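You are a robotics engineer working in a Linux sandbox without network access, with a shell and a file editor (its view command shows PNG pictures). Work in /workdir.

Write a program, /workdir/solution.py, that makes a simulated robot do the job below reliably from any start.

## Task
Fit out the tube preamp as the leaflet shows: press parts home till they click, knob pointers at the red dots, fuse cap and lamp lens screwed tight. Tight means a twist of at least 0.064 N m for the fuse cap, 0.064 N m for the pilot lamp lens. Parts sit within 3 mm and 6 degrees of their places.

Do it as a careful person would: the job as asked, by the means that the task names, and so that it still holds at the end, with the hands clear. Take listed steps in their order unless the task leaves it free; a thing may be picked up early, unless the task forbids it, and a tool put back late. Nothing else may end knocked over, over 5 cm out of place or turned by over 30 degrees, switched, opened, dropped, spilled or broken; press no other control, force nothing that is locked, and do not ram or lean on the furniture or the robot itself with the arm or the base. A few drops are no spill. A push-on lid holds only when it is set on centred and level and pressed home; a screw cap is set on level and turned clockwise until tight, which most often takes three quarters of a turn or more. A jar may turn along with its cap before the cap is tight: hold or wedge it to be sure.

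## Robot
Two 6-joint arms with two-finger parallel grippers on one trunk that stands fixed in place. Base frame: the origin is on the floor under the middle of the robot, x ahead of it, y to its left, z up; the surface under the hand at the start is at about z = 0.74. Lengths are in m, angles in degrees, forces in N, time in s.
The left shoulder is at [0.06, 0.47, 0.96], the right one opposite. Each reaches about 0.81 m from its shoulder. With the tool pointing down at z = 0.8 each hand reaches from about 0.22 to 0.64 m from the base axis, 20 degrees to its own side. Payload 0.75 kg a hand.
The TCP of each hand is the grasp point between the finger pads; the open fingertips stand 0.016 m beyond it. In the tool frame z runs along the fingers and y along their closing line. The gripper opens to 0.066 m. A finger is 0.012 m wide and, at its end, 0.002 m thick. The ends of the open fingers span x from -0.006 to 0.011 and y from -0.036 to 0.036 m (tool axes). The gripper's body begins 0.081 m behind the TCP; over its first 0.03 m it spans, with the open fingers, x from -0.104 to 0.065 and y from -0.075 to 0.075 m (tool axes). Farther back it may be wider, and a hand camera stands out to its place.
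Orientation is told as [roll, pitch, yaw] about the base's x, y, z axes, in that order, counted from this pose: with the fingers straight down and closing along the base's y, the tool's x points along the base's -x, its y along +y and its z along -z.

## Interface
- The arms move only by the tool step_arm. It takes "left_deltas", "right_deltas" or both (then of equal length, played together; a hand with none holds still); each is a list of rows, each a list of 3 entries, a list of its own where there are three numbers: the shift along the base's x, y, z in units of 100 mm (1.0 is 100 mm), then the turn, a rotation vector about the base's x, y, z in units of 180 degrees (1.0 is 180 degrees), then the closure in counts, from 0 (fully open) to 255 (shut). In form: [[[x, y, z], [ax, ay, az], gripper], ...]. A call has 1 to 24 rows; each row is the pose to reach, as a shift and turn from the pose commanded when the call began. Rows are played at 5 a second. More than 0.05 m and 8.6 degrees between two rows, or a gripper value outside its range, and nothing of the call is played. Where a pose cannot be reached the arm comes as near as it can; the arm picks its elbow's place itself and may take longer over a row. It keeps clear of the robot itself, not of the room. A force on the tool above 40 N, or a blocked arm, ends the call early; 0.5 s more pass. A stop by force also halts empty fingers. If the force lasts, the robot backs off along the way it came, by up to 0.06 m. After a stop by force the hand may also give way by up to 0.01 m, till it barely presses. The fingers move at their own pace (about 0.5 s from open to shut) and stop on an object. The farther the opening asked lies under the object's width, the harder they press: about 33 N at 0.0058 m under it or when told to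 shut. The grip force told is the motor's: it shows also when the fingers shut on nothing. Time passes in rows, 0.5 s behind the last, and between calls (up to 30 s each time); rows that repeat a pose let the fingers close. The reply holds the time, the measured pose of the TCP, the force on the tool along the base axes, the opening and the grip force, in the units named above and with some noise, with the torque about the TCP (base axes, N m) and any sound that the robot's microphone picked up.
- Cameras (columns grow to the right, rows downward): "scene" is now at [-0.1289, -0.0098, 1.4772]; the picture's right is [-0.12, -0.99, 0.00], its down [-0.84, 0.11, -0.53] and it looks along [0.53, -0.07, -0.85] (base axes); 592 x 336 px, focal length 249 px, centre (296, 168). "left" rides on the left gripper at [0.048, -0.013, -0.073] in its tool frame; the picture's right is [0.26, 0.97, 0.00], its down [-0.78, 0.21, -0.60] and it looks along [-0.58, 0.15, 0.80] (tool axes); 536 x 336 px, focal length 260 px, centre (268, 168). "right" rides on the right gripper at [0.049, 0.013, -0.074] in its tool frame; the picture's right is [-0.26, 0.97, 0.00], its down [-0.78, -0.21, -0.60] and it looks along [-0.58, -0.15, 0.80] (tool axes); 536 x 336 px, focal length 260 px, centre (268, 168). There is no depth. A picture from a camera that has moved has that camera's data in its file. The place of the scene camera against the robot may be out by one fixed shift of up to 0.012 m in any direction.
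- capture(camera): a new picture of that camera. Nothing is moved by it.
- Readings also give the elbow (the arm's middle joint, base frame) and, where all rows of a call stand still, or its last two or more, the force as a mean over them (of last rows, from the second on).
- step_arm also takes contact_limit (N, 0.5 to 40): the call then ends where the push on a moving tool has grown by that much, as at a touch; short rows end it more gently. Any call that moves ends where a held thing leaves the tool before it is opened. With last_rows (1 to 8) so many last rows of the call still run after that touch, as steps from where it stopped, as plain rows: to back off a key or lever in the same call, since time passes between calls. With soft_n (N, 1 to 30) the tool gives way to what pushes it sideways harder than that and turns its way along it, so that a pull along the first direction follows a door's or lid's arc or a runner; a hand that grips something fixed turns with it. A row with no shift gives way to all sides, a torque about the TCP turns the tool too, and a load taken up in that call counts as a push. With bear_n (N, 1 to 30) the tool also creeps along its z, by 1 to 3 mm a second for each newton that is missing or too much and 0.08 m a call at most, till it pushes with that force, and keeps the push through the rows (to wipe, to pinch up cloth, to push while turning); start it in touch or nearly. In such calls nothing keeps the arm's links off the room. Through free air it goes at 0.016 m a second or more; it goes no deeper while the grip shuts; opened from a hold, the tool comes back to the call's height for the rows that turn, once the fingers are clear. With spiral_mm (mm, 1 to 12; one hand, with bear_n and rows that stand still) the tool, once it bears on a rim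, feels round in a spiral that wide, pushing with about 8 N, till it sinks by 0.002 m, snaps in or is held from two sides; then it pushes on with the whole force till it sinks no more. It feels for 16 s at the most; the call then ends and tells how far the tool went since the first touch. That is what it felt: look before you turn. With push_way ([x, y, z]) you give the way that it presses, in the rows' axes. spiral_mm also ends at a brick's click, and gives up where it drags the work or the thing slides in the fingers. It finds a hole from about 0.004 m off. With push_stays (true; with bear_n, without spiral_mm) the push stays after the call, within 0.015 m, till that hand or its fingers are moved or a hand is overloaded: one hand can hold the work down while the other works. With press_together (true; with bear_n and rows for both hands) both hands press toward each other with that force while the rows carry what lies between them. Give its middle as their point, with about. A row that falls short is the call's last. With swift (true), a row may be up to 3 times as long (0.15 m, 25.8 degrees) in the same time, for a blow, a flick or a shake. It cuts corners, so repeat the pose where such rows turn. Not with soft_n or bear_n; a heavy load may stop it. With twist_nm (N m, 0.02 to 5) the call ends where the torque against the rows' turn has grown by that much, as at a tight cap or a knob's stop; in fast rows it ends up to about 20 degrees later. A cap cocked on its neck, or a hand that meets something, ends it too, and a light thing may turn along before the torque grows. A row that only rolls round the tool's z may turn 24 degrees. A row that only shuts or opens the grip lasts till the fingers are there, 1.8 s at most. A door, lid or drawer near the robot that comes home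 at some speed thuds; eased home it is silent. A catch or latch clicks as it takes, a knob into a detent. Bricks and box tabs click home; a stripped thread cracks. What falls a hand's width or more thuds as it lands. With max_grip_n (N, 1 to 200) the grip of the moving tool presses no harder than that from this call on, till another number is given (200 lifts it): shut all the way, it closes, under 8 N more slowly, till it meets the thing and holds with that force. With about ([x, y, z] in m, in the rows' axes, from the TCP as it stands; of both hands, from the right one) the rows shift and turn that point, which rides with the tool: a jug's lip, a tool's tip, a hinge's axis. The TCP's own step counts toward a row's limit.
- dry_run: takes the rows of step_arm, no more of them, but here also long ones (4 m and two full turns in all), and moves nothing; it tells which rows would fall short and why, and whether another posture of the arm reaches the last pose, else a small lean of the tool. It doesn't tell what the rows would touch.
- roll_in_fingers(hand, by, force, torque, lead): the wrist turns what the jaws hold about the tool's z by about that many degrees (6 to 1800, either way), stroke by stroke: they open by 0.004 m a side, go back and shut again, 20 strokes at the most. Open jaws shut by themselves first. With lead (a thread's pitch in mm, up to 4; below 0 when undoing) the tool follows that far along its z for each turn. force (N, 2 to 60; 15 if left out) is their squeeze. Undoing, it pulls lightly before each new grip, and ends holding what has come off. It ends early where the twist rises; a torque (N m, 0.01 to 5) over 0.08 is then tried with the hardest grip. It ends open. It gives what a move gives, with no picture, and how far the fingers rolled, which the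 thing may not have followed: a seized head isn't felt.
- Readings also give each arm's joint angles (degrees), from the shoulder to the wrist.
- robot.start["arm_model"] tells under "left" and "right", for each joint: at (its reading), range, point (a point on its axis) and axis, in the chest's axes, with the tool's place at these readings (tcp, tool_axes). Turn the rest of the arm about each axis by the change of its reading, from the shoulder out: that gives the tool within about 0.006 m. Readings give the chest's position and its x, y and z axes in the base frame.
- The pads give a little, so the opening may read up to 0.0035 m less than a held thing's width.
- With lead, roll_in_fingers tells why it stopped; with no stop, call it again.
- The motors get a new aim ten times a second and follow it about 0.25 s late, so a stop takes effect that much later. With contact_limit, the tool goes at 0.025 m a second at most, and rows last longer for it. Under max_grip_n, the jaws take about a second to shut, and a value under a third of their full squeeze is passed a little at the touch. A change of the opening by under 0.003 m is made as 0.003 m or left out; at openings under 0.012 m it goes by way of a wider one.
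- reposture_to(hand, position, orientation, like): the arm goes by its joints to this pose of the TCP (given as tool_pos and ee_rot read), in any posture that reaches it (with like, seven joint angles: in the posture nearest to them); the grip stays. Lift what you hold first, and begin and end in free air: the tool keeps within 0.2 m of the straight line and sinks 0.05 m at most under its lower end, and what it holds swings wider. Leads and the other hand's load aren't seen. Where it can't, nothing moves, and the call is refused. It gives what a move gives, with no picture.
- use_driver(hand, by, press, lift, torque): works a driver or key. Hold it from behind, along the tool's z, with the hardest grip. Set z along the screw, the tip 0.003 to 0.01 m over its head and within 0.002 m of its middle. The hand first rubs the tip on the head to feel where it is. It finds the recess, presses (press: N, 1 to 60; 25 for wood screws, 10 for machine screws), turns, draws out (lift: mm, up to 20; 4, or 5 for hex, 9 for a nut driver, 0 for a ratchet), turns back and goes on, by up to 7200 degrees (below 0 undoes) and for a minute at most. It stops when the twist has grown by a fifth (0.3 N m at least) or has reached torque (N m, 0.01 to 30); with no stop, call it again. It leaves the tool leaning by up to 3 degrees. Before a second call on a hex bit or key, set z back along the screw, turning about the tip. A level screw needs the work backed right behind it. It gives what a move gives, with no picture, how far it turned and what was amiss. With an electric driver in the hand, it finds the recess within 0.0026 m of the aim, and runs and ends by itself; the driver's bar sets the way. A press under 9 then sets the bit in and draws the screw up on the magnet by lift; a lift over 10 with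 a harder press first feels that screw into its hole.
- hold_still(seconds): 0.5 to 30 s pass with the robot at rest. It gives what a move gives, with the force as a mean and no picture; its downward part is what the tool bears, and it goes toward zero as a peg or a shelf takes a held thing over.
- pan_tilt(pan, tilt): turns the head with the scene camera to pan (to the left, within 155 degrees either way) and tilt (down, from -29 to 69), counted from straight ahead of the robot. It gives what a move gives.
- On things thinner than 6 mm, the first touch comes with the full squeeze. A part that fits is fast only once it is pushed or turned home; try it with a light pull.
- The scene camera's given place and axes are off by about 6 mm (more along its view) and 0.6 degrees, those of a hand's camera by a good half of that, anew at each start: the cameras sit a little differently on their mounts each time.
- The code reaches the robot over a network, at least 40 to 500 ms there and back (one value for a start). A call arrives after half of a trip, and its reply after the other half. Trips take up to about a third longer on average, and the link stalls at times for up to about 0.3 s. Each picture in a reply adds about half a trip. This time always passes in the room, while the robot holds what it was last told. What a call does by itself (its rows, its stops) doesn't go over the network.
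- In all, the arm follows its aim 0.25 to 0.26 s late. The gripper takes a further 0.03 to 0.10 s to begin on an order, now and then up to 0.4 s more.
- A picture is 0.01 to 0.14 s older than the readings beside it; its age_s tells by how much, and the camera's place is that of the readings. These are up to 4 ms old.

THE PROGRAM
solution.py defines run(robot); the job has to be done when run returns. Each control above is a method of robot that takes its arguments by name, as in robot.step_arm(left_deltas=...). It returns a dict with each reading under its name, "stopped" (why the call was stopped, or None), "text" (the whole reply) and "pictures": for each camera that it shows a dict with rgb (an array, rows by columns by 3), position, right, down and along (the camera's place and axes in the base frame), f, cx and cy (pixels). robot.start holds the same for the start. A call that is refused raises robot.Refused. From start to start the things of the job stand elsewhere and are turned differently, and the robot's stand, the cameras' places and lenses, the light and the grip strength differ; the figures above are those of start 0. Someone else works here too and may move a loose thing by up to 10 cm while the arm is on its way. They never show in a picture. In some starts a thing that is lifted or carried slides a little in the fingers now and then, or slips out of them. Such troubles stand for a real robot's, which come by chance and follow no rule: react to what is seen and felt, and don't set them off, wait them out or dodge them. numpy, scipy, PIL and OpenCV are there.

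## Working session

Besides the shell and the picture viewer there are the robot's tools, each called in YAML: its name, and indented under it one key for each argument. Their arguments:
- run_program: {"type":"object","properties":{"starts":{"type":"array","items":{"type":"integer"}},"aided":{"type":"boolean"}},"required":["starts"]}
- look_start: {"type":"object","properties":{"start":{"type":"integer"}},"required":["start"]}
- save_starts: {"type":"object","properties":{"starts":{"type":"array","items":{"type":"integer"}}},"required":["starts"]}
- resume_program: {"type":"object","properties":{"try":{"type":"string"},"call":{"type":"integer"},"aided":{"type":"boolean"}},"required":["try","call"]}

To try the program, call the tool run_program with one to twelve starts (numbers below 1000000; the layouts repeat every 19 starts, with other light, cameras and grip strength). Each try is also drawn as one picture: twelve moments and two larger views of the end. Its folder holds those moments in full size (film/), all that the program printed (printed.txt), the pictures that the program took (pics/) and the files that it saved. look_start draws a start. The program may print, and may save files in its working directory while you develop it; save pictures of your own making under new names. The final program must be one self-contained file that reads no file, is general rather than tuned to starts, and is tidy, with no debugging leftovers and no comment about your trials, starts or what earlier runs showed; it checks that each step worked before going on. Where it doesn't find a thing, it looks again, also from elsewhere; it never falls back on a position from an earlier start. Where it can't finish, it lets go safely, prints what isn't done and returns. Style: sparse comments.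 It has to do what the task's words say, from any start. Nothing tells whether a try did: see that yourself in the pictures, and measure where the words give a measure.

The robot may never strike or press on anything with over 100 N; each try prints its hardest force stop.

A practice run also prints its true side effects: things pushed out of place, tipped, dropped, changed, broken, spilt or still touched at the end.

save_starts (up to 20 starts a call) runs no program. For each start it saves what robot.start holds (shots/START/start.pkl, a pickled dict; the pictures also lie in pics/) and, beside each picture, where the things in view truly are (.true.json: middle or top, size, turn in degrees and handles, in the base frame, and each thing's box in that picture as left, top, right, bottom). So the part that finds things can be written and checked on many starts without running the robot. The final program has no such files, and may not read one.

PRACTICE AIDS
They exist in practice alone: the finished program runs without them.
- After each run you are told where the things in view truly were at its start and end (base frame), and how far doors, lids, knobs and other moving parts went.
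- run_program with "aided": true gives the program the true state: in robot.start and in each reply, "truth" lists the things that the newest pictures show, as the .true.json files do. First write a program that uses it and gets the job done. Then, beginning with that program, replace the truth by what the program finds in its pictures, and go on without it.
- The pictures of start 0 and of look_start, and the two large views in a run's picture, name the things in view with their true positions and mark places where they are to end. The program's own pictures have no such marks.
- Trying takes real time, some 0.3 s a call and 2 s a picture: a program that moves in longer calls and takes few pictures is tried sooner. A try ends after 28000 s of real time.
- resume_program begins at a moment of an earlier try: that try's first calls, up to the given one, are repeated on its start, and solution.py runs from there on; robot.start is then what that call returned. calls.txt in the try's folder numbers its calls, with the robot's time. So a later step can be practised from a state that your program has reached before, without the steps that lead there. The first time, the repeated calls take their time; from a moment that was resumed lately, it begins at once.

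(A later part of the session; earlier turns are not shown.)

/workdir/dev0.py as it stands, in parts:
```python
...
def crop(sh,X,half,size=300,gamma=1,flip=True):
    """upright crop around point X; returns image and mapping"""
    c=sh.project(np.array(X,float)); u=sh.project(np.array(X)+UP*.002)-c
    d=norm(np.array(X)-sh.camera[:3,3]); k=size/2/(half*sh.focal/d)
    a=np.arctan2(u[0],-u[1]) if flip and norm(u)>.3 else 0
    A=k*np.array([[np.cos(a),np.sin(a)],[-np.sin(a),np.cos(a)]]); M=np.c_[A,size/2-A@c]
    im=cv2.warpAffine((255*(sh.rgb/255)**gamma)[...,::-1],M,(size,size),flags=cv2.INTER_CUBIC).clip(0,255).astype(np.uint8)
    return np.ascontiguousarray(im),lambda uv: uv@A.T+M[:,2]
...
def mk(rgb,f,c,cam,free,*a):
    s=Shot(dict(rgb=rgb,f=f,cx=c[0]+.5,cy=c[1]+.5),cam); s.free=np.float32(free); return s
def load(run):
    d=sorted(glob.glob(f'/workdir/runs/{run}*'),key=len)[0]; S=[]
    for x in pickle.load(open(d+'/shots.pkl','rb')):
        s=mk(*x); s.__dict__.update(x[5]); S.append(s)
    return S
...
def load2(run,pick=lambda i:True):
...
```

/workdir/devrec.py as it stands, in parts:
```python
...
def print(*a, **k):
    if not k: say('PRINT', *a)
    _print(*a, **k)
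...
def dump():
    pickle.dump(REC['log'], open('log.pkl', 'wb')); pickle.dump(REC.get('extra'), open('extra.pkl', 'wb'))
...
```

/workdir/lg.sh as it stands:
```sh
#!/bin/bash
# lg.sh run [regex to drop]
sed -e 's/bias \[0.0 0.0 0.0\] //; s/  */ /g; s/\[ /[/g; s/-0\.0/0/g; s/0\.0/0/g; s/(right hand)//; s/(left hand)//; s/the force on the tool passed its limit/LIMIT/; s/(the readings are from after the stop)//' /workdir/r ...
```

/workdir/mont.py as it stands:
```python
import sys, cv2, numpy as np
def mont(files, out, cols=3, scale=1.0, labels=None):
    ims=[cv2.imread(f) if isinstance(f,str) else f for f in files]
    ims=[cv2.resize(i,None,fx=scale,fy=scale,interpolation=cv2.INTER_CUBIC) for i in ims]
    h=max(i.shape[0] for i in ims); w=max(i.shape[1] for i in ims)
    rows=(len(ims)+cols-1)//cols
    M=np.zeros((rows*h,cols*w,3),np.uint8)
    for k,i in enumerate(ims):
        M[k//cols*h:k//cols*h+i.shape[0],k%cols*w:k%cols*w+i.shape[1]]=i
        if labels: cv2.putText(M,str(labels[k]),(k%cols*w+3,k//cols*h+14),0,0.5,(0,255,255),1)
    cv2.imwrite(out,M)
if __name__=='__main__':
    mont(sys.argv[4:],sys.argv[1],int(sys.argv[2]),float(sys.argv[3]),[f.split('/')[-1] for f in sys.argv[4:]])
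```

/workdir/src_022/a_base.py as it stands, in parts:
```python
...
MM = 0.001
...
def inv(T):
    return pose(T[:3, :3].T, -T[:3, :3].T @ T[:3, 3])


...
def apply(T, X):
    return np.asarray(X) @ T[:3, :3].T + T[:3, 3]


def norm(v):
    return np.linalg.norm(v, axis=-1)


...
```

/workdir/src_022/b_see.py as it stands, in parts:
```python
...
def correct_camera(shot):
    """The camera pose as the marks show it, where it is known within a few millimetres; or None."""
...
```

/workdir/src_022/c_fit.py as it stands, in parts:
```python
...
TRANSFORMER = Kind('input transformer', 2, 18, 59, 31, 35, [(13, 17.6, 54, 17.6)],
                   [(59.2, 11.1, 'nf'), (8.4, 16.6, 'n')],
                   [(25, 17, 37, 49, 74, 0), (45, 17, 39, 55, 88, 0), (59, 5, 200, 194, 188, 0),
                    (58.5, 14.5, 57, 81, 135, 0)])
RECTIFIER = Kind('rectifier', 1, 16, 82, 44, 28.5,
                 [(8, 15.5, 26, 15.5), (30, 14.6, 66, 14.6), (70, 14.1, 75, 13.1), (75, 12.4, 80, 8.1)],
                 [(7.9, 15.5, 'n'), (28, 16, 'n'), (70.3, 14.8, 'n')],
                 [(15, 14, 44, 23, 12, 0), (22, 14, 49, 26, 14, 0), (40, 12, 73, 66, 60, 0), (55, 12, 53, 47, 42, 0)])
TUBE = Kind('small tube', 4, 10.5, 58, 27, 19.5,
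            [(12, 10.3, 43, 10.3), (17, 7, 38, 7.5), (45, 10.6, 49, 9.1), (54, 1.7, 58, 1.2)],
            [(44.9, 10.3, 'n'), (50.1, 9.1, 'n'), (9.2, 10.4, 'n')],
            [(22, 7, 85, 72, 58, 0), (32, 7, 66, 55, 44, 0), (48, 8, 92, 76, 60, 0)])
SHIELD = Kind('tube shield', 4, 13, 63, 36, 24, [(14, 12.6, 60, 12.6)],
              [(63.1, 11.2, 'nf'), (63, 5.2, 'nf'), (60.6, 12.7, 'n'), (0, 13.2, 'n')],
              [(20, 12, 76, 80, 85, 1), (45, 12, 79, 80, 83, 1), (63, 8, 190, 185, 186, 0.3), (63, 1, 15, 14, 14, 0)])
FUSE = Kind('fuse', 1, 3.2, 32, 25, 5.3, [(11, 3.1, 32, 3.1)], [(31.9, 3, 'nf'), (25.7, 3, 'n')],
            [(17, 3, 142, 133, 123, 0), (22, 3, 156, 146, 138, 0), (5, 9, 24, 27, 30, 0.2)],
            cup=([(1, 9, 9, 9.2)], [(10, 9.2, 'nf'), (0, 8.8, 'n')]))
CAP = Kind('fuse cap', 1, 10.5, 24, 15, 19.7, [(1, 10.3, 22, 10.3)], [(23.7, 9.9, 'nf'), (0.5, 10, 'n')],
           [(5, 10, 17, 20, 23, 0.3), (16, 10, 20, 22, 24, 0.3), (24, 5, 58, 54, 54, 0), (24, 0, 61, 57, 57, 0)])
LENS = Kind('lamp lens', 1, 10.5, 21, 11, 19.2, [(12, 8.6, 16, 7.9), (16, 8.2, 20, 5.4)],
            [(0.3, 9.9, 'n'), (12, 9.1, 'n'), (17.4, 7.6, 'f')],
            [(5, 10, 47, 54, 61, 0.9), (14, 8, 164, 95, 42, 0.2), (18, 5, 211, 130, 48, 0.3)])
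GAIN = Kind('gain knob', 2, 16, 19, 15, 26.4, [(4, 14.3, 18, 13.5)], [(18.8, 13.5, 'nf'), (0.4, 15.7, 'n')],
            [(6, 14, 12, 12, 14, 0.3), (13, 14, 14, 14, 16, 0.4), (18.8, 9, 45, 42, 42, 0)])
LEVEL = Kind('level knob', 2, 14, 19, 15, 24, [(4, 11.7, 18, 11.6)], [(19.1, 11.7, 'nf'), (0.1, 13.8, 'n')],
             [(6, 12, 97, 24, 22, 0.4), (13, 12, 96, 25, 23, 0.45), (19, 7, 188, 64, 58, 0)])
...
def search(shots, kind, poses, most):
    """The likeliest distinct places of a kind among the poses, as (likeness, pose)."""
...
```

```bash
cd /workdir; ./lg.sh 024_start47 "found|load|push|zzz" 150 | tail -90
```

```text
 0 : start 47 [0, 1, 14, 16]
 106 trans INPUT2: wall 204
 115 trans INPUT2: move left [88 306 -4] h-30 t20 [60 51 39] h-30 t20
 118 trans INPUT2:pre locate 1.57 [-0.1 0.1 1.3] yaw 0 | err [-0.5 -0.3 1.8] yaw 0 tilt 0
 121 trans INPUT2:at locate 1.56 [0 0 -0.3] yaw 0 | err [-0.5 -0.3 1.5] yaw 0 tilt 0
 121 trans INPUT2:at grasp error [-2.5 -0.3 -3.5]
 124 trans INPUT2:at locate 1.40 [0.1 0 -0.2] yaw 0 | err [-0.4 -0.3 1.3] yaw 0 tilt 0
 124 trans INPUT2:at grasp error [-0.7 0.6 -0.7]
 126 trans INPUT2:shut width 34.7
 136 trans INPUT2:down lowered [-0.5 0.3 -5.7] tilt 0.8 F [-4.9 4.0 4.2]
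 136 trans INPUT2:down entered [-0.3 0.4 1.4] F [-4.9 4.0 4.2]
 140 trans INPUT2:down >> heard: snap
 142 trans INPUT2:after inspect 0.65 [-0.7 0.6 0.5] yaw 0 | err [0.1 0.4 0] yaw 0 tilt 0
 144 trans INPUT2:after DONE
 144 trans INPUT1: wall 297
 144 trans INPUT1: move left [88 231 -4] h-30 t20 [60 116 39] h-30 t20
 148 trans INPUT1:pre locate 1.55 [0 -0.1 1.1] yaw 0 | err [0 -0.4 1.6] yaw 0 tilt 0
 151 trans INPUT1:at locate 1.50 [0.2 0.1 -0.4] yaw 0 | err [0.2 -0.3 1.2] yaw 0 tilt 0
 151 trans INPUT1:at grasp error [-1.0 -0.6 0.3]
 153 trans INPUT1:shut width 34.7
 162 trans INPUT1:down lowered [-0.8 0.8 -4.7] tilt 0.4 F [-2.5 1.8 4.9]
 162 trans INPUT1:down entered [0 0 1.8] F [-2.5 1.8 4.9]
 166 trans INPUT1:down >> heard: snap
 168 trans INPUT1:after inspect 0.67 [-0.6 0.3 0.9] yaw 0 | err [-0.6 0.1 0.4] yaw 0 tilt 0
 171 trans INPUT1:after DONE
 171 knob GAIN1: wall 367
 178 knob GAIN1: relay right [-50 -214 -27] h50 t4 [-185 -50 -39] h50 t4
 180 knob GAIN1:pre locate 1.05 [-0.4 -1.4 1.5] yaw -0 | err [0.1 -0.5 2.0] yaw 0 tilt 0
 183 knob GAIN1:at locate 1.12 [0 0.2 -0.2] yaw -0 | err [0.1 -0.3 1.8] yaw 0 tilt 0
 183 knob GAIN1:at grasp error [1.3 1.6 1.4]
 185 knob GAIN1:shut width 26.5
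 195 knob GAIN1:down lowered [1.0 2.1 1.1] tilt 0.8 F [-4.5 -8.7 10.6]
 199 knob GAIN1: wall 422
 203 knob GAIN1: move left [-184 -48 -39] h-50 t0 [-62 128 27] h-50 t0
 206 knob GAIN1:pre locate 1.21 [-0.2 -0.1 0.5] yaw 0 | err [0.3 -0.5 1.0] yaw 0 tilt 0
 209 knob GAIN1:at locate 1.26 [0.1 0.3 -0.1] yaw -0 | err [0.4 -0.2 0.9] yaw 0 tilt 0
 209 knob GAIN1:at grasp error [-0.7 -1.1 0.2]
 211 knob GAIN1:shut width 26.5
 220 knob GAIN1:down lowered [-0.1 0.4 -6.7] tilt 0.6 F [-3.9 2.9 3.2]
 220 knob GAIN1:down entered [-0.4 0.4 2.0] F [-3.9 2.9 3.2]
 224 knob GAIN1:down >> heard: snap
 226 knob GAIN1:after inspect 0.64 [0 0.1 -0.6] yaw -0.1 | err [0.5 -0.8 -0.1] yaw 0 tilt 0
 228 knob GAIN1:after DONE
 228 knob GAIN2: wall 487
 232 knob GAIN2: move right [13 -217 -28] h50 t28 [-64 17 26] h50 t28
 235 knob GAIN2:pre locate 1.20 [-0.5 -0.9 0.3] yaw 0 | err [0 -0.3 0.8] yaw 0 tilt 0
 238 knob GAIN2:at locate 1.35 [-0.1 -0.4 0.4] yaw 0 | err [-0.1 -0.7 1.3] yaw 0 tilt 0
 238 knob GAIN2:at grasp error [-0.6 0.6 -0.7]
 240 knob GAIN2:shut width 26.5
 251 knob GAIN2:down lowered [-0.3 -0.4 -7.2] tilt 0.1 F [-8.8 -11.9 3.3]
 251 knob GAIN2:down entered [-0.5 -0.6 1.6] F [-8.8 -11.9 3.3]
 254 knob GAIN2:down >> heard: snap
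 256 knob GAIN2:after inspect 0.61 [0 -0.1 -0.4] yaw 1.2 | err [0.8 -0.9 0.1] yaw 0 tilt 0
 258 knob GAIN2:after DONE
 262 knob GAIN2:after wall 566
```

```bash
cd /workdir; for n in 1 3 5 7 9 11 13; do echo == $n; grep -E "DROP|why|heard|Trace" runs/024_start$n/log.txt | sed 's/  */ /g' | cut -c1-110 | grep -v "has left" | awk '{printf "%s | ", $0} END {print ""}' | sed 's/:lift//g;s/DROP at//g' | cut -c1-700; grep TRUE runs/024_start$n/log.txt | sed 's/.*TRUE //;s/  */ /g' | sort -u; done
```

```text
== 1
 124 tube V4:high  [ -6.5 237.7 28.8] |  157 trans INPUT2:high  [ 87.7 175.4 29.0] |  192 recti RECTIF:high  [149.0 269.3 16.8] |  243 shiel V4:high  [-158.0 -61.7 73.2] |  245 shiel V4:high >> heard: thud |  280 fuse FUSE:high  [ -46.9 -335.6 22.8] |  314 lens POWER:high  [ 87.8 -332.8 73.4] |  315 lens POWER:high >> heard: thud |  346 cap FUSE:high  [ -4.0 -241.8 7.3] |  384 knob GAIN2:high  [ -47.1 -218.8 34.2] |  420 knob LEVEL2:high  [ -34.8 -217.4 34.5] | 
input transformer [ 84.0 183.0 -9.0] tilt 22 yaw -106.0
input transformer [ 84.0 183.0 -9.0] tilt 23 yaw -106.0
large rectifier tube [210.0 272.0 -32.0] tilt 122 yaw -85.0
level knob [ -23.0 -211.0 -37.0] tilt 93 yaw -82.0
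== 3
 131 tube V4:high  [-40.4 297.5 11.0] |  165 trans INPUT2:high  [ 94.9 206.1 26.3] |  207 recti RECTIF:high  [139.8 199.6 25.5] |  259 shiel V4:high  [ 57.4 -241.3 73.8] |  260 shiel V4:high >> heard: thud |  295 fuse FUSE:high  [ -39.3 -265.3 28.6] |  332 lens POWER:high  [ 85.7 -336.6 61.2] |  333 lens POWER:high >> heard: thud |  366 cap FUSE:high  [ 11.7 -301.0 -7.5] |  406 knob GAIN2:high  [ -52.3 -216.5 17.2] |  444 knob LEVEL2:high  [ -51.2 -275.3 32.4] | 
ceramic fuse [ -38.3 -237.8 -47.0] tilt 90 yaw -65.0
ceramic fuse [ -39.2 -233.8 -47.0] tilt 90 yaw -65.0
input transformer [128.9 166.6 -32.0] tilt 90 yaw -107.0
small vacuum tube [-43.9 348.7 -30.0] tilt 127 yaw 107.0
tube shield [ 13.4 -247.6 -37.0] tilt 90 yaw -68.0
== 5
 126 tube V4:high  [-39.3 300.5 27.0] |  158 trans INPUT2:high  [ 85.2 304.4 23.0] |  199 recti RECTIF:high  [126.2 138.3 23.0] |  254 shiel V4:high  [ 51.4 -242.3 31.3] |  288 fuse FUSE:high  [ -51.7 -336.7 26.0] |  323 lens POWER:high  [ 1.5 -156.7 77.0] |  357 cap FUSE:high  [ -15.8 -213.4 17.8] |  395 knob GAIN2:high  [ -35.6 -126.4 35.4] |  432 knob LEVEL2:high  [ -34.3 -221.2 36.9] | 
gain knob [-35.0 -95.0 14.0] tilt 93 yaw 135.0
input transformer [129.0 304.0 -18.0] tilt 90 yaw -89.0
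level knob [ -77.0 -211.0 -37.0] tilt 93 yaw 71.0
small vacuum tube [-84.0 300.0 -32.0] tilt 118 yaw -87.0
small vacuum tube [-84.0 300.0 -32.0] tilt 118 yaw -90.0
small vacuum tube [-84.0 301.0 -32.0] tilt 118 yaw -91.0
small vacuum tube [-84.0 301.0 -32.0] tilt 119 yaw -91.0
== 7
 124 tube V4:high  [-37.9 298.8 27.4] |  155 trans INPUT2:high  [ 87.0 306.2 14.5] |  189 recti RECTIF:high  [103.2 69.7 20.9] |  234 shiel V4:high  [ 0.4 -167.2 71.9] |  265 fuse FUSE:high  [ -48.4 -333.2 7.3] |  299 lens POWER:high  [ 65.8 -272.0 78.1] |  300 lens POWER:high >> heard: thud |  331 cap FUSE:high  [ -4.1 -241.8 4.2] |  368 knob GAIN2:high  [ -42.0 -155.1 39.0] |  404 knob LEVEL2:high  [ -31.4 -130.9 39.4] | 
input transformer [129.0 305.0 -18.0] tilt 90 yaw -90.0
large rectifier tube [139.0 30.0 -34.0] tilt 92 yaw 32.0
level knob [ -24.0 -116.0 13.0] tilt 93 yaw -15.0
small vacuum tube [-315.0 275.0 -52.0] tilt 90 yaw -177.0
tube shield [ -27.0 -192.0 -37.0] tilt 90 yaw 52.0
== 9
 118 tube V4:high  [-40.4 303.9 22.7] |  149 trans INPUT2:high  [ 87.6 269.0 29.9] |  182 recti RECTIF:high  [145.3 230.4 22.9] |  224 shiel V4:high  [ 77.7 -280.1 26.5] |  259 fuse FUSE:high  [ -45.5 -304.9 26.7] |  291 lens POWER:high  [ 20.0 -186.5 73.4] |  292 lens POWER:high >> heard: thud |  322 cap FUSE:high  [ 3.3 -271.4 0.0] |  360 knob GAIN2:high  [ -49.5 -218.3 33.8] |  388 knob LEVEL2:at why a level knob is no longer where it was | 
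large rectifier tube [269.0 120.5 -47.0] tilt 92 yaw -22.0
small vacuum tube [-27.1 203.2 -26.0] tilt 90 yaw 172.0
small vacuum tube [-35.6 273.9 -26.0] tilt 90 yaw -174.0
== 11
 127 tube V4:high  [ -4.7 238.7 31.7] |  160 trans INPUT2:high  [ 91.3 272.4 34.2] |  197 recti RECTIF:high  [127.4 133.4 26.2] |  250 shiel V4:high  [ 74.9 -281.8 48.9] |  251 shiel V4:high >> heard: thud |  284 fuse FUSE:high  [ -38.3 -264.8 29.1] |  309 lens POWER:pre why a lamp lens is no longer where it was |  339 cap FUSE:high  [ -3.7 -244.4 7.9] |  376 knob GAIN2:high  [ -49.5 -213.3 30.5] |  414 knob LEVEL2:high  [ -32.2 -157.6 35.8] | 
ceramic fuse [ -16.0 -262.0 -47.0] tilt 90 yaw 114.0
ceramic fuse [ -19.0 -256.0 -47.0] tilt 90 yaw -66.0
== 13
 144 tube V4:high  [-39.4 298.0 26.3] |  182 trans INPUT2:high  [ 84.7 305.4 10.7] |  224 recti RECTIF:high  [114.5 102.6 22.7] |  286 shiel V4:high  [-125.3 -77.0 52.6] |  288 shiel V4:high >> heard: thud |  326 fuse FUSE:high  [ -37.4 -263.1 24.8] |  365 lens POWER:high  [ 75.2 -297.3 76.9] |  366 lens POWER:high >> heard: thud |  403 cap FUSE:high  [ 14.3 -334.0 -16.4] |  445 knob GAIN2:high  [ -49.8 -214.6 2.3] |  488 knob LEVEL2:high  [ -29.7 -194.5 37.6] | 
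ceramic fuse [ -33.0 -231.0 -47.0] tilt 90 yaw 101.0
ceramic fuse [ -33.0 -231.0 -47.0] tilt 90 yaw 102.0
input transformer [127.0 310.0 -18.0] tilt 90 yaw -88.0
small vacuum tube [-41.0 331.0 -26.0] tilt 90 yaw 174.0
```

```bash
cd /workdir; cat > t40.py <<'F'
import glob,re,numpy as np
np.set_printoptions(precision=2,suppress=True,linewidth=200)
S=[]
for f in sorted(glob.glob('runs/02[0-4]_*/log.txt')):
    cur=None
    for l in open(f):
        if re.search(r' (move|relay) (left|right)',l): cur=[]; S.append((f.split('/')[1],l[5:18],cur))
        m=re.search(r'grasp error \[(.*)\]',l)
        if m: cur.append(np.array(m[1].split(),float))
S=[s for s in S if s[2]]
print(np.bincount([len(s[2]) for s in S]))
A=np.array([s[2][0] for s in S]); print('first',A.mean(0),A.std(0))
for k in (1,2):
    P=np.array([np.r_[s[2][k-1],s[2][k]] for s in S if len(s[2])>k])
    print(k,len(P),[round((P[:,i]@P[:,i+3])/(P[:,i]@P[:,i]),2) for i in range(3)],np.sqrt((P**2).mean(0)))
for s in S:
    if len(s[2])>2: print(s[0],s[1],*s[2])
F
python3 t40.py; grep -h "width" runs/021_*/log.txt | awk '{k=$2; if(k=="knob") k=substr($3,1,4); w=$NF; n[k]++; if(!(k in lo)||w<lo[k])lo[k]=w; if(w>hi[k])hi[k]=w} END{for(k in n) print k,n[k],lo[k],hi[k]}'
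```

```text
[  0 514 105  19  55]
first [1.39 1.83 2.5 ] [5.04 6.66 8.63]
1 179 [np.float64(0.98), np.float64(1.0), np.float64(0.99)] [10.09 13.5  17.52 10.03 13.65 17.66]
2 74 [np.float64(1.0), np.float64(1.0), np.float64(1.01)] [15.54 21.2  27.38 15.57 21.26 27.9 ]
020_start21 shiel V3:     [-1.9 -2.9 -5.8] [-0.8  0.  -6. ] [-1.7 -1.1 -2.9]
020_start21 shiel V3:     [-1.4  2.6  1.2] [-2.9  0.6 -1.3] [-0.9 -0.1  0.8]
020_start25 shiel V1:     [-1.8 -1.  -4.5] [-1.7 -0.9 -3.6] [-0.8 -0.4 -2.3]
020_start26 shiel V3:     [-2.5  2.3  4.1] [ 0.3 -2.   3.9] [ 0.7 -0.4  1.7]
020_start27 lens POWER:   [ 2.2  1.9 -0.4] [ 2.6 -0.1  3.8] [0.1 1.7 2.6]
020_start4 shiel V1:     [ 1.7 -1.  35.9] [ 0.6 -0.4 61.2] [ 2.5  0.  78. ] [ 3.2  1.4 73.2]
021_start22 shiel V1:     [22.1 17.9 44.1] [22.3 18.  44.5] [22.9 17.9 43.9] [21.6 19.3 44.4]
021_start22 shiel V1:     [23.  18.6 45.3] [23.1 18.2 44.6] [21.7 19.2 44.5] [22.1 19.5 44. ]
021_start22 shiel V1:     [23.6 17.1 44.7] [22.4 18.6 44.5] [22.2 18.5 44.4] [22.5 18.2 44.6]
021_start22 shiel V1:     [22.  18.7 45.1] [23.3 18.1 44.6] [22.5 19.  44.9] [21.6 18.9 44. ]
021_start22 shiel V1:     [22.8 18.2 44.6] [22.5 19.2 44.7] [22.1 18.7 44.6] [23.  18.8 43.7]
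021_start22 shiel V1:     [22.3 18.8 44.9] [23.  18.  44.8] [22.6 18.7 44.8] [21.9 18.7 44.2]
021_start22 shiel V1:     [22.3 18.  44.1] [21.8 19.2 44.2] [21.8 19.2 44.6] [22.9 19.7 44. ]
021_start22 shiel V1:     [23.3 17.7 45.2] [22.2 18.4 44.5] [22.3 18.5 45. ] [20.6 19.4 44.9]
021_start22 shiel V1:     [22.5 18.  44.9] [22.5 18.2 45.2] [22.7 18.2 44.6] [21.7 19.2 45.1]
021_start22 shiel V1:     [22.1 17.4 44.1] [23.  18.3 45.1] [22.5 18.4 45.2] [21.8 18.8 45.8]
021_start22 shiel V1:     [21.5 18.4 46.1] [23.  18.2 46.6] [22.5 18.1 46.7] [22.4 18.1 45.3]
021_start22 shiel V1:     [22.1 18.6 46.6] [22.5 18.7 47.8] [22.  18.3 46.4] [23.  18.  46.4]
021_start22 shiel V1:     [22.2 18.2 45.8] [21.9 18.7 45.9] [21.4 18.7 45.1] [22.9 18.6 46.4]
021_start22 lens POWER:   [0.2 0.3 3.2] [-0.6 -3.4 -1.1] [-0.1  0.8  0.6]
021_start22 knob GAIN1:st [16.9 25.3 26.8] [17.  26.3 26.2] [15.9 26.8 25. ] [16.9 26.2 25.1]
021_start22 knob GAIN1:   [16.5 26.2 24.6] [16.9 26.9 23.9] [16.8 26.6 24.2] [15.7 26.9 24.6]
021_start22 knob GAIN1:   [17.  25.7 25.2] [15.9 27.9 23. ] [16.8 25.7 25.7] [16.9 26.7 25. ]
021_start22 knob GAIN1:   [16.6 25.6 27. ] [15.6 28.6 24.5] [17.1 25.9 25.2] [16.8 27.1 26.6]
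021_start22 knob GAIN1:   [16.9 26.9 23.5] [16.6 26.6 25.2] [17.2 26.5 23.8] [17.2 27.4 24.9]
021_start22 knob GAIN1:   [17.  27.8 24.8] [16.4 28.7 22.9] [17.  26.2 24.3] [17.4 27.2 24. ]
021_start22 knob GAIN1:   [16.3 26.5 25.6] [15.9 28.  22.3] [16.4 27.3 25.2] [16.3 28.7 22.3]
021_start22 knob GAIN1:   [17.2 27.8 25.9] [17.  28.5 24.9] [17.4 26.4 25.2] [17.4 26.9 23.6]
021_start22 knob GAIN1:   [16.5 28.8 22.3] [16.1 27.6 23.6] [16.4 28.2 22.8] [15.8 27.  24.3]
021_start22 knob GAIN1:   [16.8 27.6 26. ] [15.2 28.5 21.6] [16.1 28.5 21.3] [17.  27.2 25.8]
021_start22 knob GAIN1:   [16.1 28.  25.7] [16.2 26.5 25.3] [16.2 27.8 24.8] [16.  27.3 26.5]
021_start22 knob GAIN1:   [16.  27.2 26. ] [16.6 26.1 25.5] [17.1 27.3 25.6] [16.3 27.2 23.2]
021_start22 knob LEVEL1:  [18.9 26.6 25.2] [18.8 25.4 27.4] [18.4 28.5 26.7] [19.  26.5 25.8]
021_start22 knob LEVEL1:  [18.3 26.2 29. ] [18.6 27.  25.9] [17.1 27.3 26.6] [18.2 27.3 26.3]
021_start22 knob LEVEL1:  [17.4 27.3 25.9] [18.5 26.3 28. ] [16.5 28.5 23.8] [18.  25.9 26.9]
021_start22 knob LEVEL1:  [16.6 27.7 24.8] [17.4 26.8 26.2] [18.1 25.9 28.6] [18.8 26.5 25.8]
021_start22 knob LEVEL1:  [17.5 26.3 26.4] [15.1 27.6 23.4] [16.  26.8 25. ] [16.  26.1 26.8]
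021_start22 knob LEVEL1:  [18.3 25.8 27.2] [16.8 26.  26.4] [17.3 28.  24.7] [16.9 25.9 27.2]
021_start22 knob LEVEL1:  [19.2 26.7 23.9] [19.1 26.8 25.6] [19.5 28.4 27.7] [20.4 27.  27. ]
021_start22 knob LEVEL1:  [18.5 26.8 27.3] [19.  25.6 26.3] [16.7 26.6 26.1] [17.5 25.3 26.2]
021_start22 knob LEVEL1:  [18.9 25.8 26.5] [17.7 27.  25.8] [18.6 26.2 26.5] [18.9 26.9 26.4]
021_start22 knob LEVEL1:  [17.2 26.1 24.9] [16.6 27.2 24.1] [19.  26.4 26.7] [17.9 27.4 25.7]
021_start22 knob LEVEL1:  [17.7 26.6 28.1] [17.4 28.6 24.2] [17.9 26.8 25.4] [17.5 26.3 27.7]
021_start22 knob LEVEL1:  [17.7 25.5 27.7] [19.1 26.3 28.6] [19.9 26.4 27.2] [17.9 26.3 27.1]
021_start22 knob LEVEL1:  [18.4 25.5 25.8] [17.6 26.9 25.4] [18.3 26.2 26.8] [17.9 25.7 27.8]
021_start22 knob GAIN2:   [16.9 27.5 26.5] [15.5 27.  25. ] [15.6 27.5 24.1] [16.  26.9 24.1]
021_start22 knob GAIN2:   [15.2 26.4 27.6] [16.3 27.4 23.8] [17.5 26.6 27.5] [16.1 27.6 23.6]
021_start22 knob GAIN2:   [15.9 26.1 26.8] [16.7 27.  27.3] [16.5 26.5 26.2] [17.4 26.7 26. ]
021_start22 knob GAIN2:   [15.9 27.6 24.3] [17.3 26.3 25.9] [15.5 28.3 22.9] [16.8 27.5 25.3]
021_start22 knob GAIN2:   [16.6 26.  24.6] [17.  27.8 25. ] [17.  27.2 26.8] [15.5 28.2 21.9]
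021_start22 knob GAIN2:   [16.6 27.8 24.4] [16.2 27.9 27.2] [16.8 27.5 27. ] [17.7 27.8 26.1]
021_start22 knob GAIN2:   [17.9 25.3 25.1] [16.6 27.8 24.2] [17.7 27.  25.3] [15.9 27.3 24.2]
021_start22 knob GAIN2:   [16.3 26.8 27.2] [17.2 26.8 24.1] [17.3 27.4 26.1] [16.6 27.  26. ]
021_start22 knob GAIN2:   [16.7 27.2 25.2] [17.2 26.9 25.6] [17.8 27.  26. ] [17.3 28.4 23.8]
021_start22 knob GAIN2:   [15.3 27.6 24.1] [17.3 25.9 26.2] [16.6 28.2 23.9] [16.3 25.6 25.7]
021_start22 knob GAIN2:   [16.7 29.2 21.2] [16.3 27.7 23.9] [16.7 28.8 24. ] [16.5 27.3 25.2]
021_start22 knob GAIN2:   [15.7 26.9 25.3] [16.7 27.4 26.9] [16.1 27.6 24.1] [15.4 29.9 22.5]
021_start22 knob GAIN2:   [17.3 27.7 24.8] [15.9 28.  26.1] [17.  27.7 26.5] [17.6 27.4 24.9]
021_start22 knob GAIN2:   [16.3 27.8 25.8] [15.6 27.4 27.5] [15.6 29.3 23. ] [16.9 28.5 25.9]
021_start27 recti RECTIF: [0.6 0.5 4.1] [ 2.  -2.   3.6] [ 0.1  0.7 -0.5]
021_start27 tube V4:      [1.9 0.8 3.3] [ 1.9 -1.2  3.3] [ 2.1 -1.8  1.4]
021_start27 shiel V1:     [0.3 0.2 3.5] [-2.8 -1.2 -3.9] [-2.  -2.3 -2.9]
021_start27 lens POWER:   [-2.9  1.4 -1.7] [0.9 0.3 5.2] [0.4 1.1 1.7]
021_start27 cap FUSE:     [0.4 0.1 6. ] [-0.   3.1  2.6] [-0.5  1.1  0.5]
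021_start34 trans INPUT1: [-0.2 -1.3  2.8] [ 0.5 -0.5  3.1] [-1.3  0.2 -1.5]
021_start34 tube V1:      [0.4 0.3 3.5] [-0.5 -1.4  4. ] [-0.6  2.3 -1.9]
021_start35 shiel V3:     [-0.7  1.5  5.8] [ 3.7 -3.   0. ] [-2.8  2.6  2.3] [ 0.3 -0.   0.1]
021_start36 recti RECTIF: [0.5 3.7 2.3] [ 2.1 -2.1  4. ] [-0.4  1.5 -2. ]
021_start37 tube V2:      [ 0.9 -1.2  5.2] [1.9 0.  3.2] [2.2 0.1 1.6]
021_start39 knob LEVEL2:  [-0.   0.9  2.2] [1.5 0.4 3.1] [-0.6  0.   1.1]
021_start42 recti RECTIF: [1.6 0.8 3.6] [1.6 0.7 3.3] [-0.8  0.1 -0.2]
024_start11 shiel V4:     [-1.3 -0.9 -3.9] [-1.3 -1.6 -3.7] [ 1.5 -0.8  2.3]
024_start13 shiel V4:     [-1.7 -1.5 -4.8] [ 1.8 -0.2  2.7] [ 0.   0.3 -0.2]
024_start5 shiel V4:     [-0.3 -0.4 -4.5] [0.9 2.1 3.4] [ 2.5 -0.6  3.9] [-0.3  2.4  2.9]
recti 12 28.1 28.2
LEVE 35 22.4 23.2
cap 134 19.4 20.0
trans 24 34.7 35.0
GAIN 37 26.3 27.1
lens 143 18.7 19.5
shiel 94 24.2 25.3
tube 48 19.0 19.4
fuse 12 4.8 5.2
```

```bash
cd /workdir; sed -i 's/^S=\[s for s in S if s\[2\]\]/S=[s for s in S if s[2] and np.abs(s[2]).max()<12]/; /^for s in S:$/,$d' t40.py; python3 t40.py; sed -n 205,262p src/g_job.py; grep -n "" src/b_see.py | sed -n 1,5p; sed -n '/^class Imprint/,$p' src/c_fit.py | grep -n dev
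```

```text
[  0 513 105  19   2]
first [ 0.03 -0.03  0.18] [1.17 1.   2.  ]
1 126 [np.float64(0.24), np.float64(-0.13), np.float64(0.29)] [1.67 1.37 3.53 1.22 1.09 2.14]
2 21 [np.float64(0.1), np.float64(-0.15), np.float64(0.22)] [1.8  1.64 3.51 1.35 1.23 1.92]
        self.lose(part, 'has not stayed in its seat')

    # ------------------------------------------------------------ taking and putting

    def take(self, move):
        """Grips a part and lifts it. False if it stands too far from where the grasp was planned."""
        arm, part, grasp = move.arm, move.part, move.grasp
        kind, planned = part.kind, part.pose[:3, 3]
        self.use(arm)
        say('move' if move.goal[2, 3] > RACK else 'relay', describe((grasp, move.put)))  #dev

        def aim():
            return pose(None, part.pose[:3, 3] - planned) @ grasp

        arm.opening = kind.width + GAP
        tag('pre')  #dev
        height = max(0.045, kind.height - kind.grip + 0.024)
        back = height * max(0, tilt_of(grasp) - 16) / 32 * unit(grasp[:3, 2] * [1, 1, 0])
        self.travel(pose(None, -back) @ arm.above(grasp, PAD, height))
        first = self.locate(part, 21 * MM)
        tag('at')  #dev
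        for attempt in range(4):
            if norm(part.pose[:3, 3] - planned) > 7 * MM:
                return False
            self.sink(aim(), PAD)
            shot = self.locate(part, 9 * MM, [first])
            error = apply(self.tool, PAD) - apply(aim(), PAD)
            say('grasp error', error / MM)  #dev
            if max(norm(error[:2]), abs(error[2] + 0.5 * MM)) < (2.7 + 0.4 * attempt) * MM:
                break
            arm.rise(0.022)
        else:
            return False
        tag('shut')  #dev
        self.imprint = Imprint(shot, kind, part.pose)
        if not self.shut(part, 200):
            self.lose(part, 'was not between the fingers')
        self.load, self.held = part, inv(self.tool) @ part.pose
        axis = self.held[:3, 2]
        self.held[:3, :3] = turn_between(axis, unit(axis * [1, 0, 1])) @ self.held[:3, :3]
        self.held[1, 3] = 0
        self.see_load()
        tag('lift')  #dev
        arm.line(raised(arm.tool, 0.02), 4 * MM, free=False)
        self.check_load()
        return True

    def shut(self, part, force):
        """Closes the fingers on a part, and opens them again if it is not there."""
        arm = self.arm
        arm.send([], 0, max_grip_n=force)
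        say('width %.1f' % (arm.width / MM))  #dev
        found = abs(arm.width - part.kind.width) < 4 * MM
        if not found:
            arm.let_go(max(arm.width + GAP / 2, part.kind.width + GAP))
        return found

    def holding(self, goal, put):
1:
2:
3:# ---------------------------------------------------------------- pictures
4:
5:class Shot:
47:        REC['fit'] = merits.max(), unmoved  #dev
```

```bash
cd /workdir; cat > t41.py <<'F'
from dev0 import *
# crops of lying parts in the stock views
out=[];lab=[];D=[]
for n in (1,3,5,7,9,11,13):
    S=load2(f'024_start{n}',lambda i:i['tag']=='stock' and i['step'])
    groups={}
    for s in S: groups.setdefault(s.step,[]).append(s)
    for step,G in groups.items():
        G=G[-4:]; W=G[0].true
        for s in G:
            c=correct_camera(s)
            if c is not None: s.camera=c
        T={}
        for s in G:
            pass
        D.append((n,step,[(np.uint8(s.rgb),s.focal,s.centre,s.camera,s.free>0,s.truth,s.t,s.parts,s.side) for s in G],W))
pickle.dump(D,open('drops.pkl','wb'))
print(len(D))
n,step,G,W=D[1]
for g in G: print(g[6],[(t['name'][:8],t['tilt']) for t in g[5]])
print(G[-1][5][3])
F
python3 t41.py
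```

```text
63
164.2 [('preamp c', 0), ('small va', 0), ('tube shi', 0), ('small va', 0), ('tube shi', 0), ('small va', 0), ('tube shi', 0), ('small va', 0), ('tube shi', 0), ('input tr', 23), ('input tr', 0), ('large re', 0), ('gain kno', 0), ('level kn', 0), ('gain kno', 0), ('level kn', 0)]
167.2 [('preamp c', 0), ('small va', 0), ('tube shi', 0), ('small va', 0), ('tube shi', 0), ('small va', 0), ('tube shi', 0), ('small va', 0), ('tube shi', 0), ('input tr', 23), ('input tr', 0), ('large re', 0), ('gain kno', 0), ('level kn', 0), ('gain kno', 0), ('level kn', 0)]
171.6 [('preamp c', 0), ('small va', 0), ('tube shi', 0), ('small va', 0), ('tube shi', 0), ('tube shi', 0), ('small va', 0), ('tube shi', 0), ('input tr', 23), ('input tr', 0), ('large re', 0), ('gain kno', 0), ('level kn', 0), ('gain kno', 0), ('level kn', 0), ('fuse cap', 0)]
174.6 [('preamp c', 0), ('small va', 0), ('tube shi', 0), ('small va', 0), ('tube shi', 0), ('tube shi', 0), ('tube shi', 0), ('input tr', 23), ('input tr', 0), ('large re', 0), ('gain kno', 0), ('level kn', 0), ('gain kno', 0), ('level kn', 0), ('fuse cap', 0), ('pilot la', 0)]
{'name': 'small vacuum tube', 'centre': [0.486, 0.289, 0.788], 'size': [0.021, 0.021, 0.058], 'yaw': -90.0, 'tilt': 0, 'foot_top_z': [0.759, 0.817]}
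```

```bash
cd /workdir; cat > t42.py <<'F'
from dev0 import *
D=pickle.load(open('drops.pkl','rb'))
NAMES={'small vacuum tube':TUBE,'input transformer':TRANSFORMER,'large rectifier tube':RECTIFIER,'tube shield':SHIELD,'ceramic fuse':FUSE,'fuse cap':CAP,'pilot lamp lens':LENS,'gain knob':GAIN,'level knob':LEVEL}
STEP={'tube V4':TUBE,'trans INPUT2':TRANSFORMER,'recti RECTIF':RECTIFIER,'shiel V4':SHIELD,'fuse FUSE':FUSE,'lens POWER':LENS,'cap FUSE':CAP,'knob GAIN2':GAIN,'knob LEVEL2':LEVEL}
def case(d):
    n,step,G,W=d; kind=STEP[step]
    S=[mk(*g[:5]) for g in G]
    true=[]
    for g in G:
        for t in g[5]:
            if NAMES.get(t['name']) is kind and t['tilt']>8:
                c=apply(inv(W),t['centre']); true=[x for x in true if norm(x[0]-c)>.02]+[(c,t['tilt'],t['yaw'])]
    return kind,S,true
if __name__=='__main__':
    ims=[];lab=[]
    for k,d in enumerate(D):
        kind,S,true=case(d)
        for c,tilt,yaw in true:
            print(k,d[0],d[1],c/MM,tilt,yaw)
            for s in S[:3]:
                ims.append(crop(s,c,.055,170)[0]); lab.append(f'{k} {tilt}')
    mont(ims,'v/a.png',9,1,lab)
F
python3 t42.py
```

```text
1 1 trans INPUT2 [ 84. 183.  -9.] 23 -106.0
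2 1 recti RECTIF [210. 272. -32.] 122 -85.0
4 1 fuse FUSE [ -58. -337.  -27.] 32 -81.0
8 1 knob LEVEL2 [ -23. -211.  -37.] 93 -82.0
9 3 tube V4 [-43.86 348.74 -30.  ] 127 107.0
10 3 trans INPUT2 [128.89 166.6  -32.  ] 90 -107.0
12 3 shiel V4 [  13.37 -247.62  -37.  ] 90 -68.0
13 3 fuse FUSE [ -39.18 -233.77  -47.  ] 90 -65.0
18 5 tube V4 [-84. 301. -32.] 119 -91.0
19 5 trans INPUT2 [129. 304. -18.] 90 -89.0
22 5 fuse FUSE [ -46. -323.  -38.] 130 46.0
25 5 knob GAIN2 [-35. -95.  14.] 93 135.0
26 5 knob LEVEL2 [ -77. -211.  -37.] 93 71.0
27 7 tube V4 [-315.  275.  -52.] 90 -177.0
28 7 trans INPUT2 [129. 305. -18.] 90 -90.0
29 7 recti RECTIF [139.  30. -34.] 92 32.0
30 7 shiel V4 [ -27. -192.  -37.] 90 52.0
31 7 fuse FUSE [ -62. -340.  -38.] 128 -57.0
35 7 knob LEVEL2 [ -24. -116.   13.] 93 -15.0
36 9 tube V4 [-35.58 273.93 -26.  ] 90 -174.0
36 9 tube V4 [-27.11 203.18 -26.  ] 90 172.0
38 9 recti RECTIF [268.96 120.46 -47.  ] 92 -22.0
49 11 fuse FUSE [ -19. -256.  -47.] 90 -66.0
54 13 tube V4 [-41. 331. -26.] 90 174.0
55 13 trans INPUT2 [127. 310. -18.] 90 -88.0
58 13 fuse FUSE [ -33. -231.  -47.] 90 101.0
```

View /workdir/v/a.png

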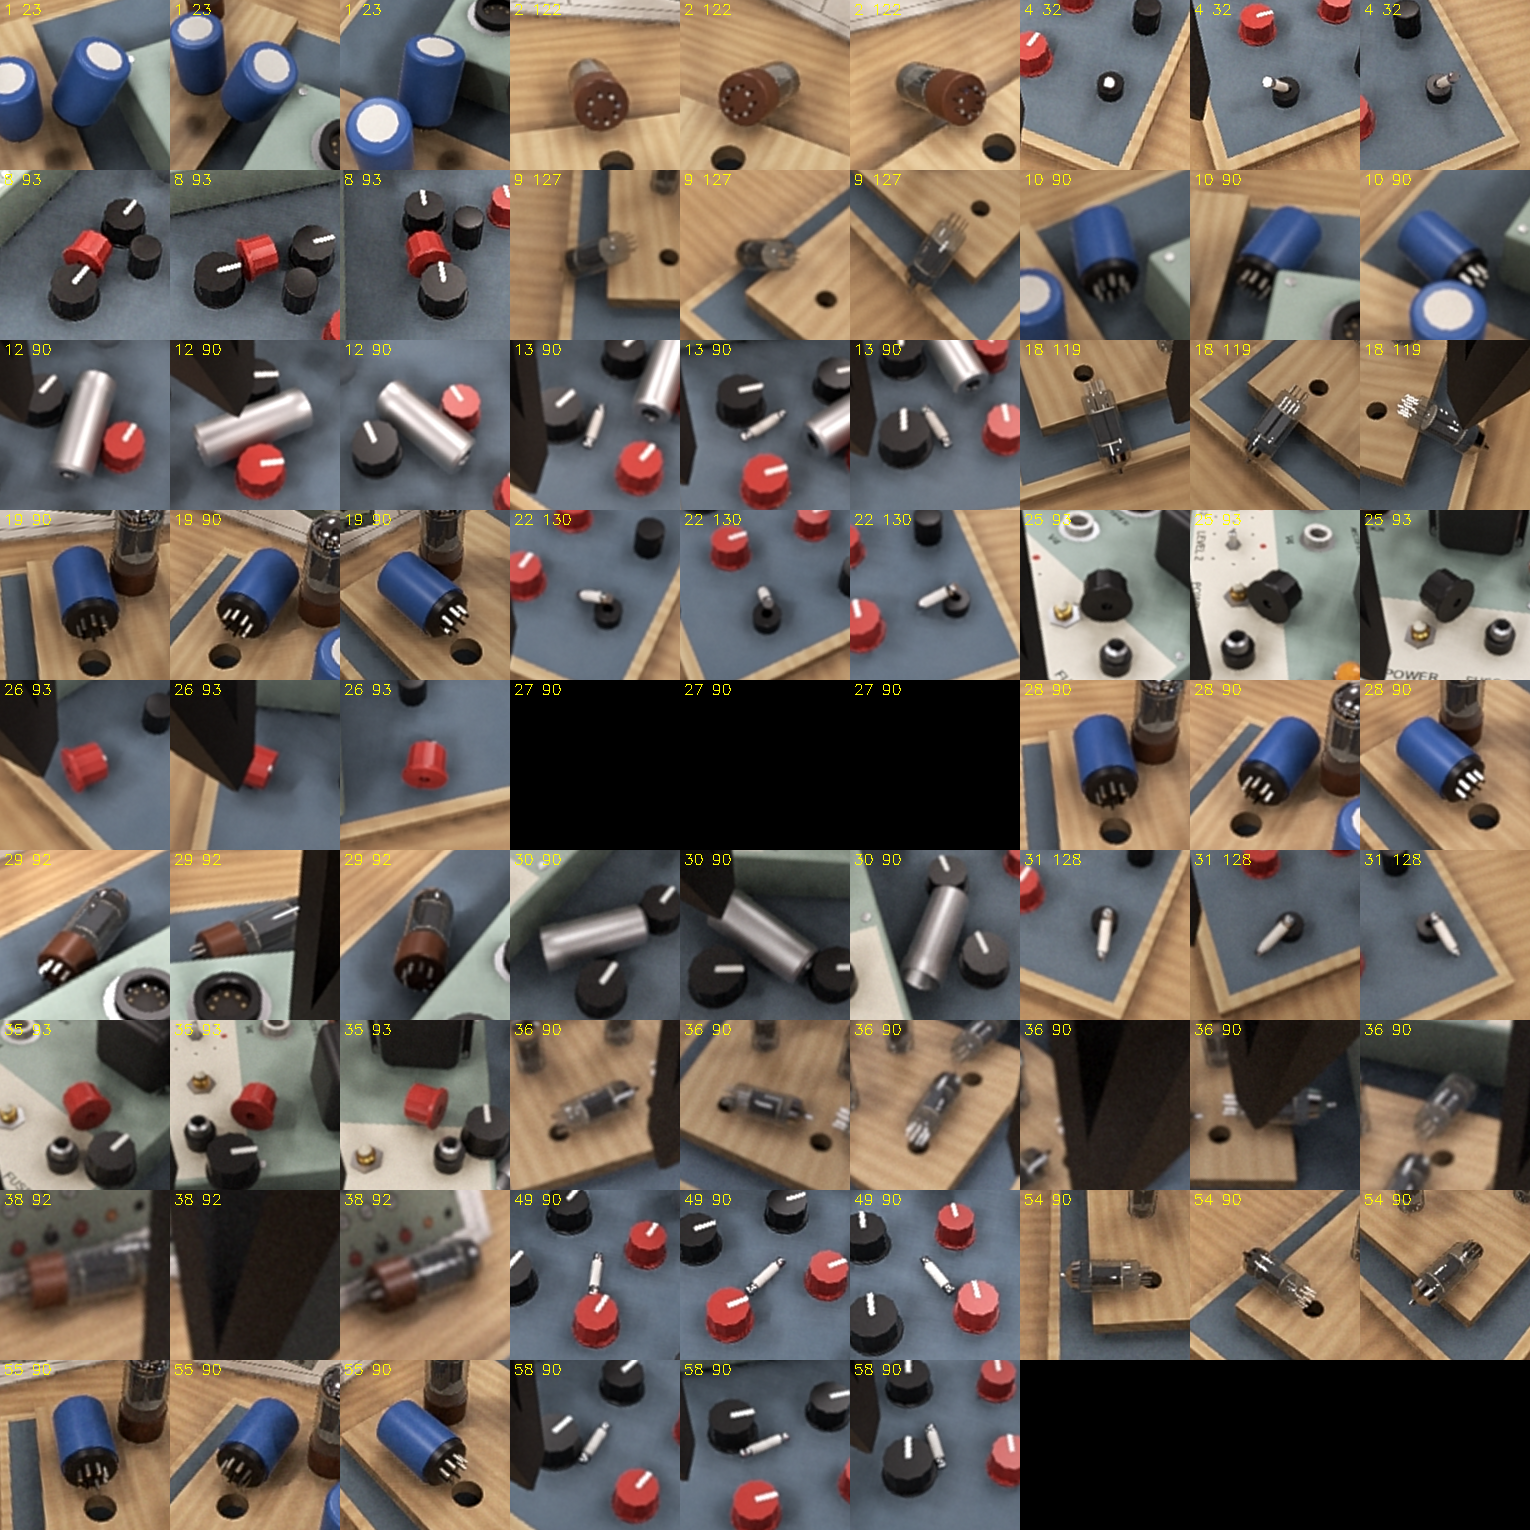

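```bash
cd /workdir; for r in $(ls runs | cut -d_ -f1 | sort -u); do n=$(ls -d runs/${r}_* | wc -l); l=$(cat runs/${r}_*/log.txt runs/${r}_*/printed.txt 2>/dev/null | grep -c "shut *width"); s=$(cat runs/${r}_*/printed.txt | grep -ciE "left the fingers|leaves the|slipped"); echo -n "$r:n$n,grips$l,slips$s  "; done; echo; grep -hE ">>" runs/0[12]*/log.txt | sed 's/.*>> //; s/[-0-9.]\+/N/g' | cut -c1-90 | sort | uniq -c | sort -rn | head -20; grep -iE "left the fingers" runs/0[01]*/printed.txt runs/02[0-3]*/printed.txt | head; python3 -c "
import pickle;s=pickle.load(open('shots/47/start.pkl','rb'));print(s['arm_model']['left']['range'],s['arm_model']['right']['range'])"
```

```text
002:n1,grips0,slips0  003:n1,grips0,slips0  004:n1,grips0,slips0  005:n3,grips0,slips0  006:n1,grips0,slips0  007:n1,grips0,slips0  008:n2,grips0,slips0  009:n2,grips0,slips0  010:n2,grips0,slips0  011:n2,grips0,slips0  012:n5,grips0,slips0  013:n2,grips0,slips0  014:n2,grips0,slips0  015:n6,grips21,slips0  016:n2,grips0,slips0  017:n1,grips0,slips0  018:n1,grips0,slips0  019:n8,grips28,slips0  020:n12,grips286,slips0  021:n12,grips285,slips0  022:n12,grips0,slips1  024:n8,grips66,slips0  
    380 heard: snap
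     12 the left tool went since the first touch: [N, N, N] / stopped in row N (left hand): sank;=
     11 the right tool went since the first touch: [N, N, N] / stopped in row N (right hand): sank
     11 stopped in row N (right hand): the torque grew by the amount asked;=
     10 the left tool went since the first touch: [N, N, N]
      9 heard: thud
      8 the right tool went since the first touch: [N, N, N]
      7 stopped in row N (left hand): the force on the tool passed its limit at N N (the readings 
      5 stopped in row N (right hand): the force on the tool passed its limit at N N (the readings
      4 right hand out of reach, approached as far as the arm can: row N (row N: the arm can't tak
      1 the right tool went since the first touch: [N, N, N] / stopped in row N (right hand): the 
      1 the left tool went since the first touch: [N, N, N] / heard: snap / stopped in row N (left
      1 stopped in row N (right hand): the held thing left the tool;=
      1 stopped in row N (left hand): the held thing left the tool;=
      1 stopped in row N (left hand): the arm was blocked;=
      1 right hand out of reach, approached as far as the arm can: row N (row N: joint N at its en
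      1 left hand out of reach, approached as far as the arm can: row N (row N: the arm would meet
      1 heard: snap, snap
      1 heard: pop, snap
      1 heard: pop
runs/022_start47/printed.txt:INPUT 2: a input transformer has left the fingers
[[-175.0, 175.0], [-104.0, 70.0], [0.0, 0.0], [2.0, 178.0], [-175.0, 175.0], [-105.0, 126.0], [-175.0, 175.0]] [[-175.0, 175.0], [-104.0, 70.0], [0.0, 0.0], [2.0, 178.0], [-175.0, 175.0], [-105.0, 126.0], [-175.0, 175.0]]cat: 'runs/002_*/printed.txt': No such file or directory
```

```bash
cd /workdir; cat > t43.py <<'F'
import glob,re,numpy as np
# slides seen in flight (first look after the carry)
for f in sorted(glob.glob('runs/019_*/log.txt')+glob.glob('runs/02[01]_*/log.txt')):
    prev='';o=[]
    for l in open(f):
        m=re.search(r'^ *\d+ (\w+ \w+):(\w*) +load \S+ \S+ moved \[(.*?)\]',l)
        if m:
            v=np.array(m[3].split(),float)
            if m[2]=='high' and prev=='shut' and (np.abs(v)>[1.5,1.5,3]).any(): o.append(f'{m[1]} {v}')
            prev=m[2]
    print(f.split('/')[1],' | '.join(o))
F
python3 t43.py
```

```text
019_start11 
019_start12 
019_start13 
019_start14 
019_start15 
019_start16 
019_start17 
019_start18 
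020_start1 
020_start21 
020_start22 
020_start24 
020_start25 
020_start26 
020_start27 
020_start28 
020_start29 
020_start30 
020_start31 
020_start4 
021_start22 shiel V1 [-2.1 -1.2 -1.1]
021_start27 
021_start32 trans INPUT2 [-0.1  0.4 -3.2]
021_start33 
021_start34 
021_start35 
021_start36 shiel V1 [-0.9  2.7  5.6]
021_start37 recti RECTIF [ 5.1  7.  -0. ] | shiel V3 [2.1 3.6 0.4] | shiel V2 [1.6 3.  2. ]
021_start38 
021_start39 
021_start40 
021_start42 recti RECTIF [ 1.   2.3 -0.1]
```

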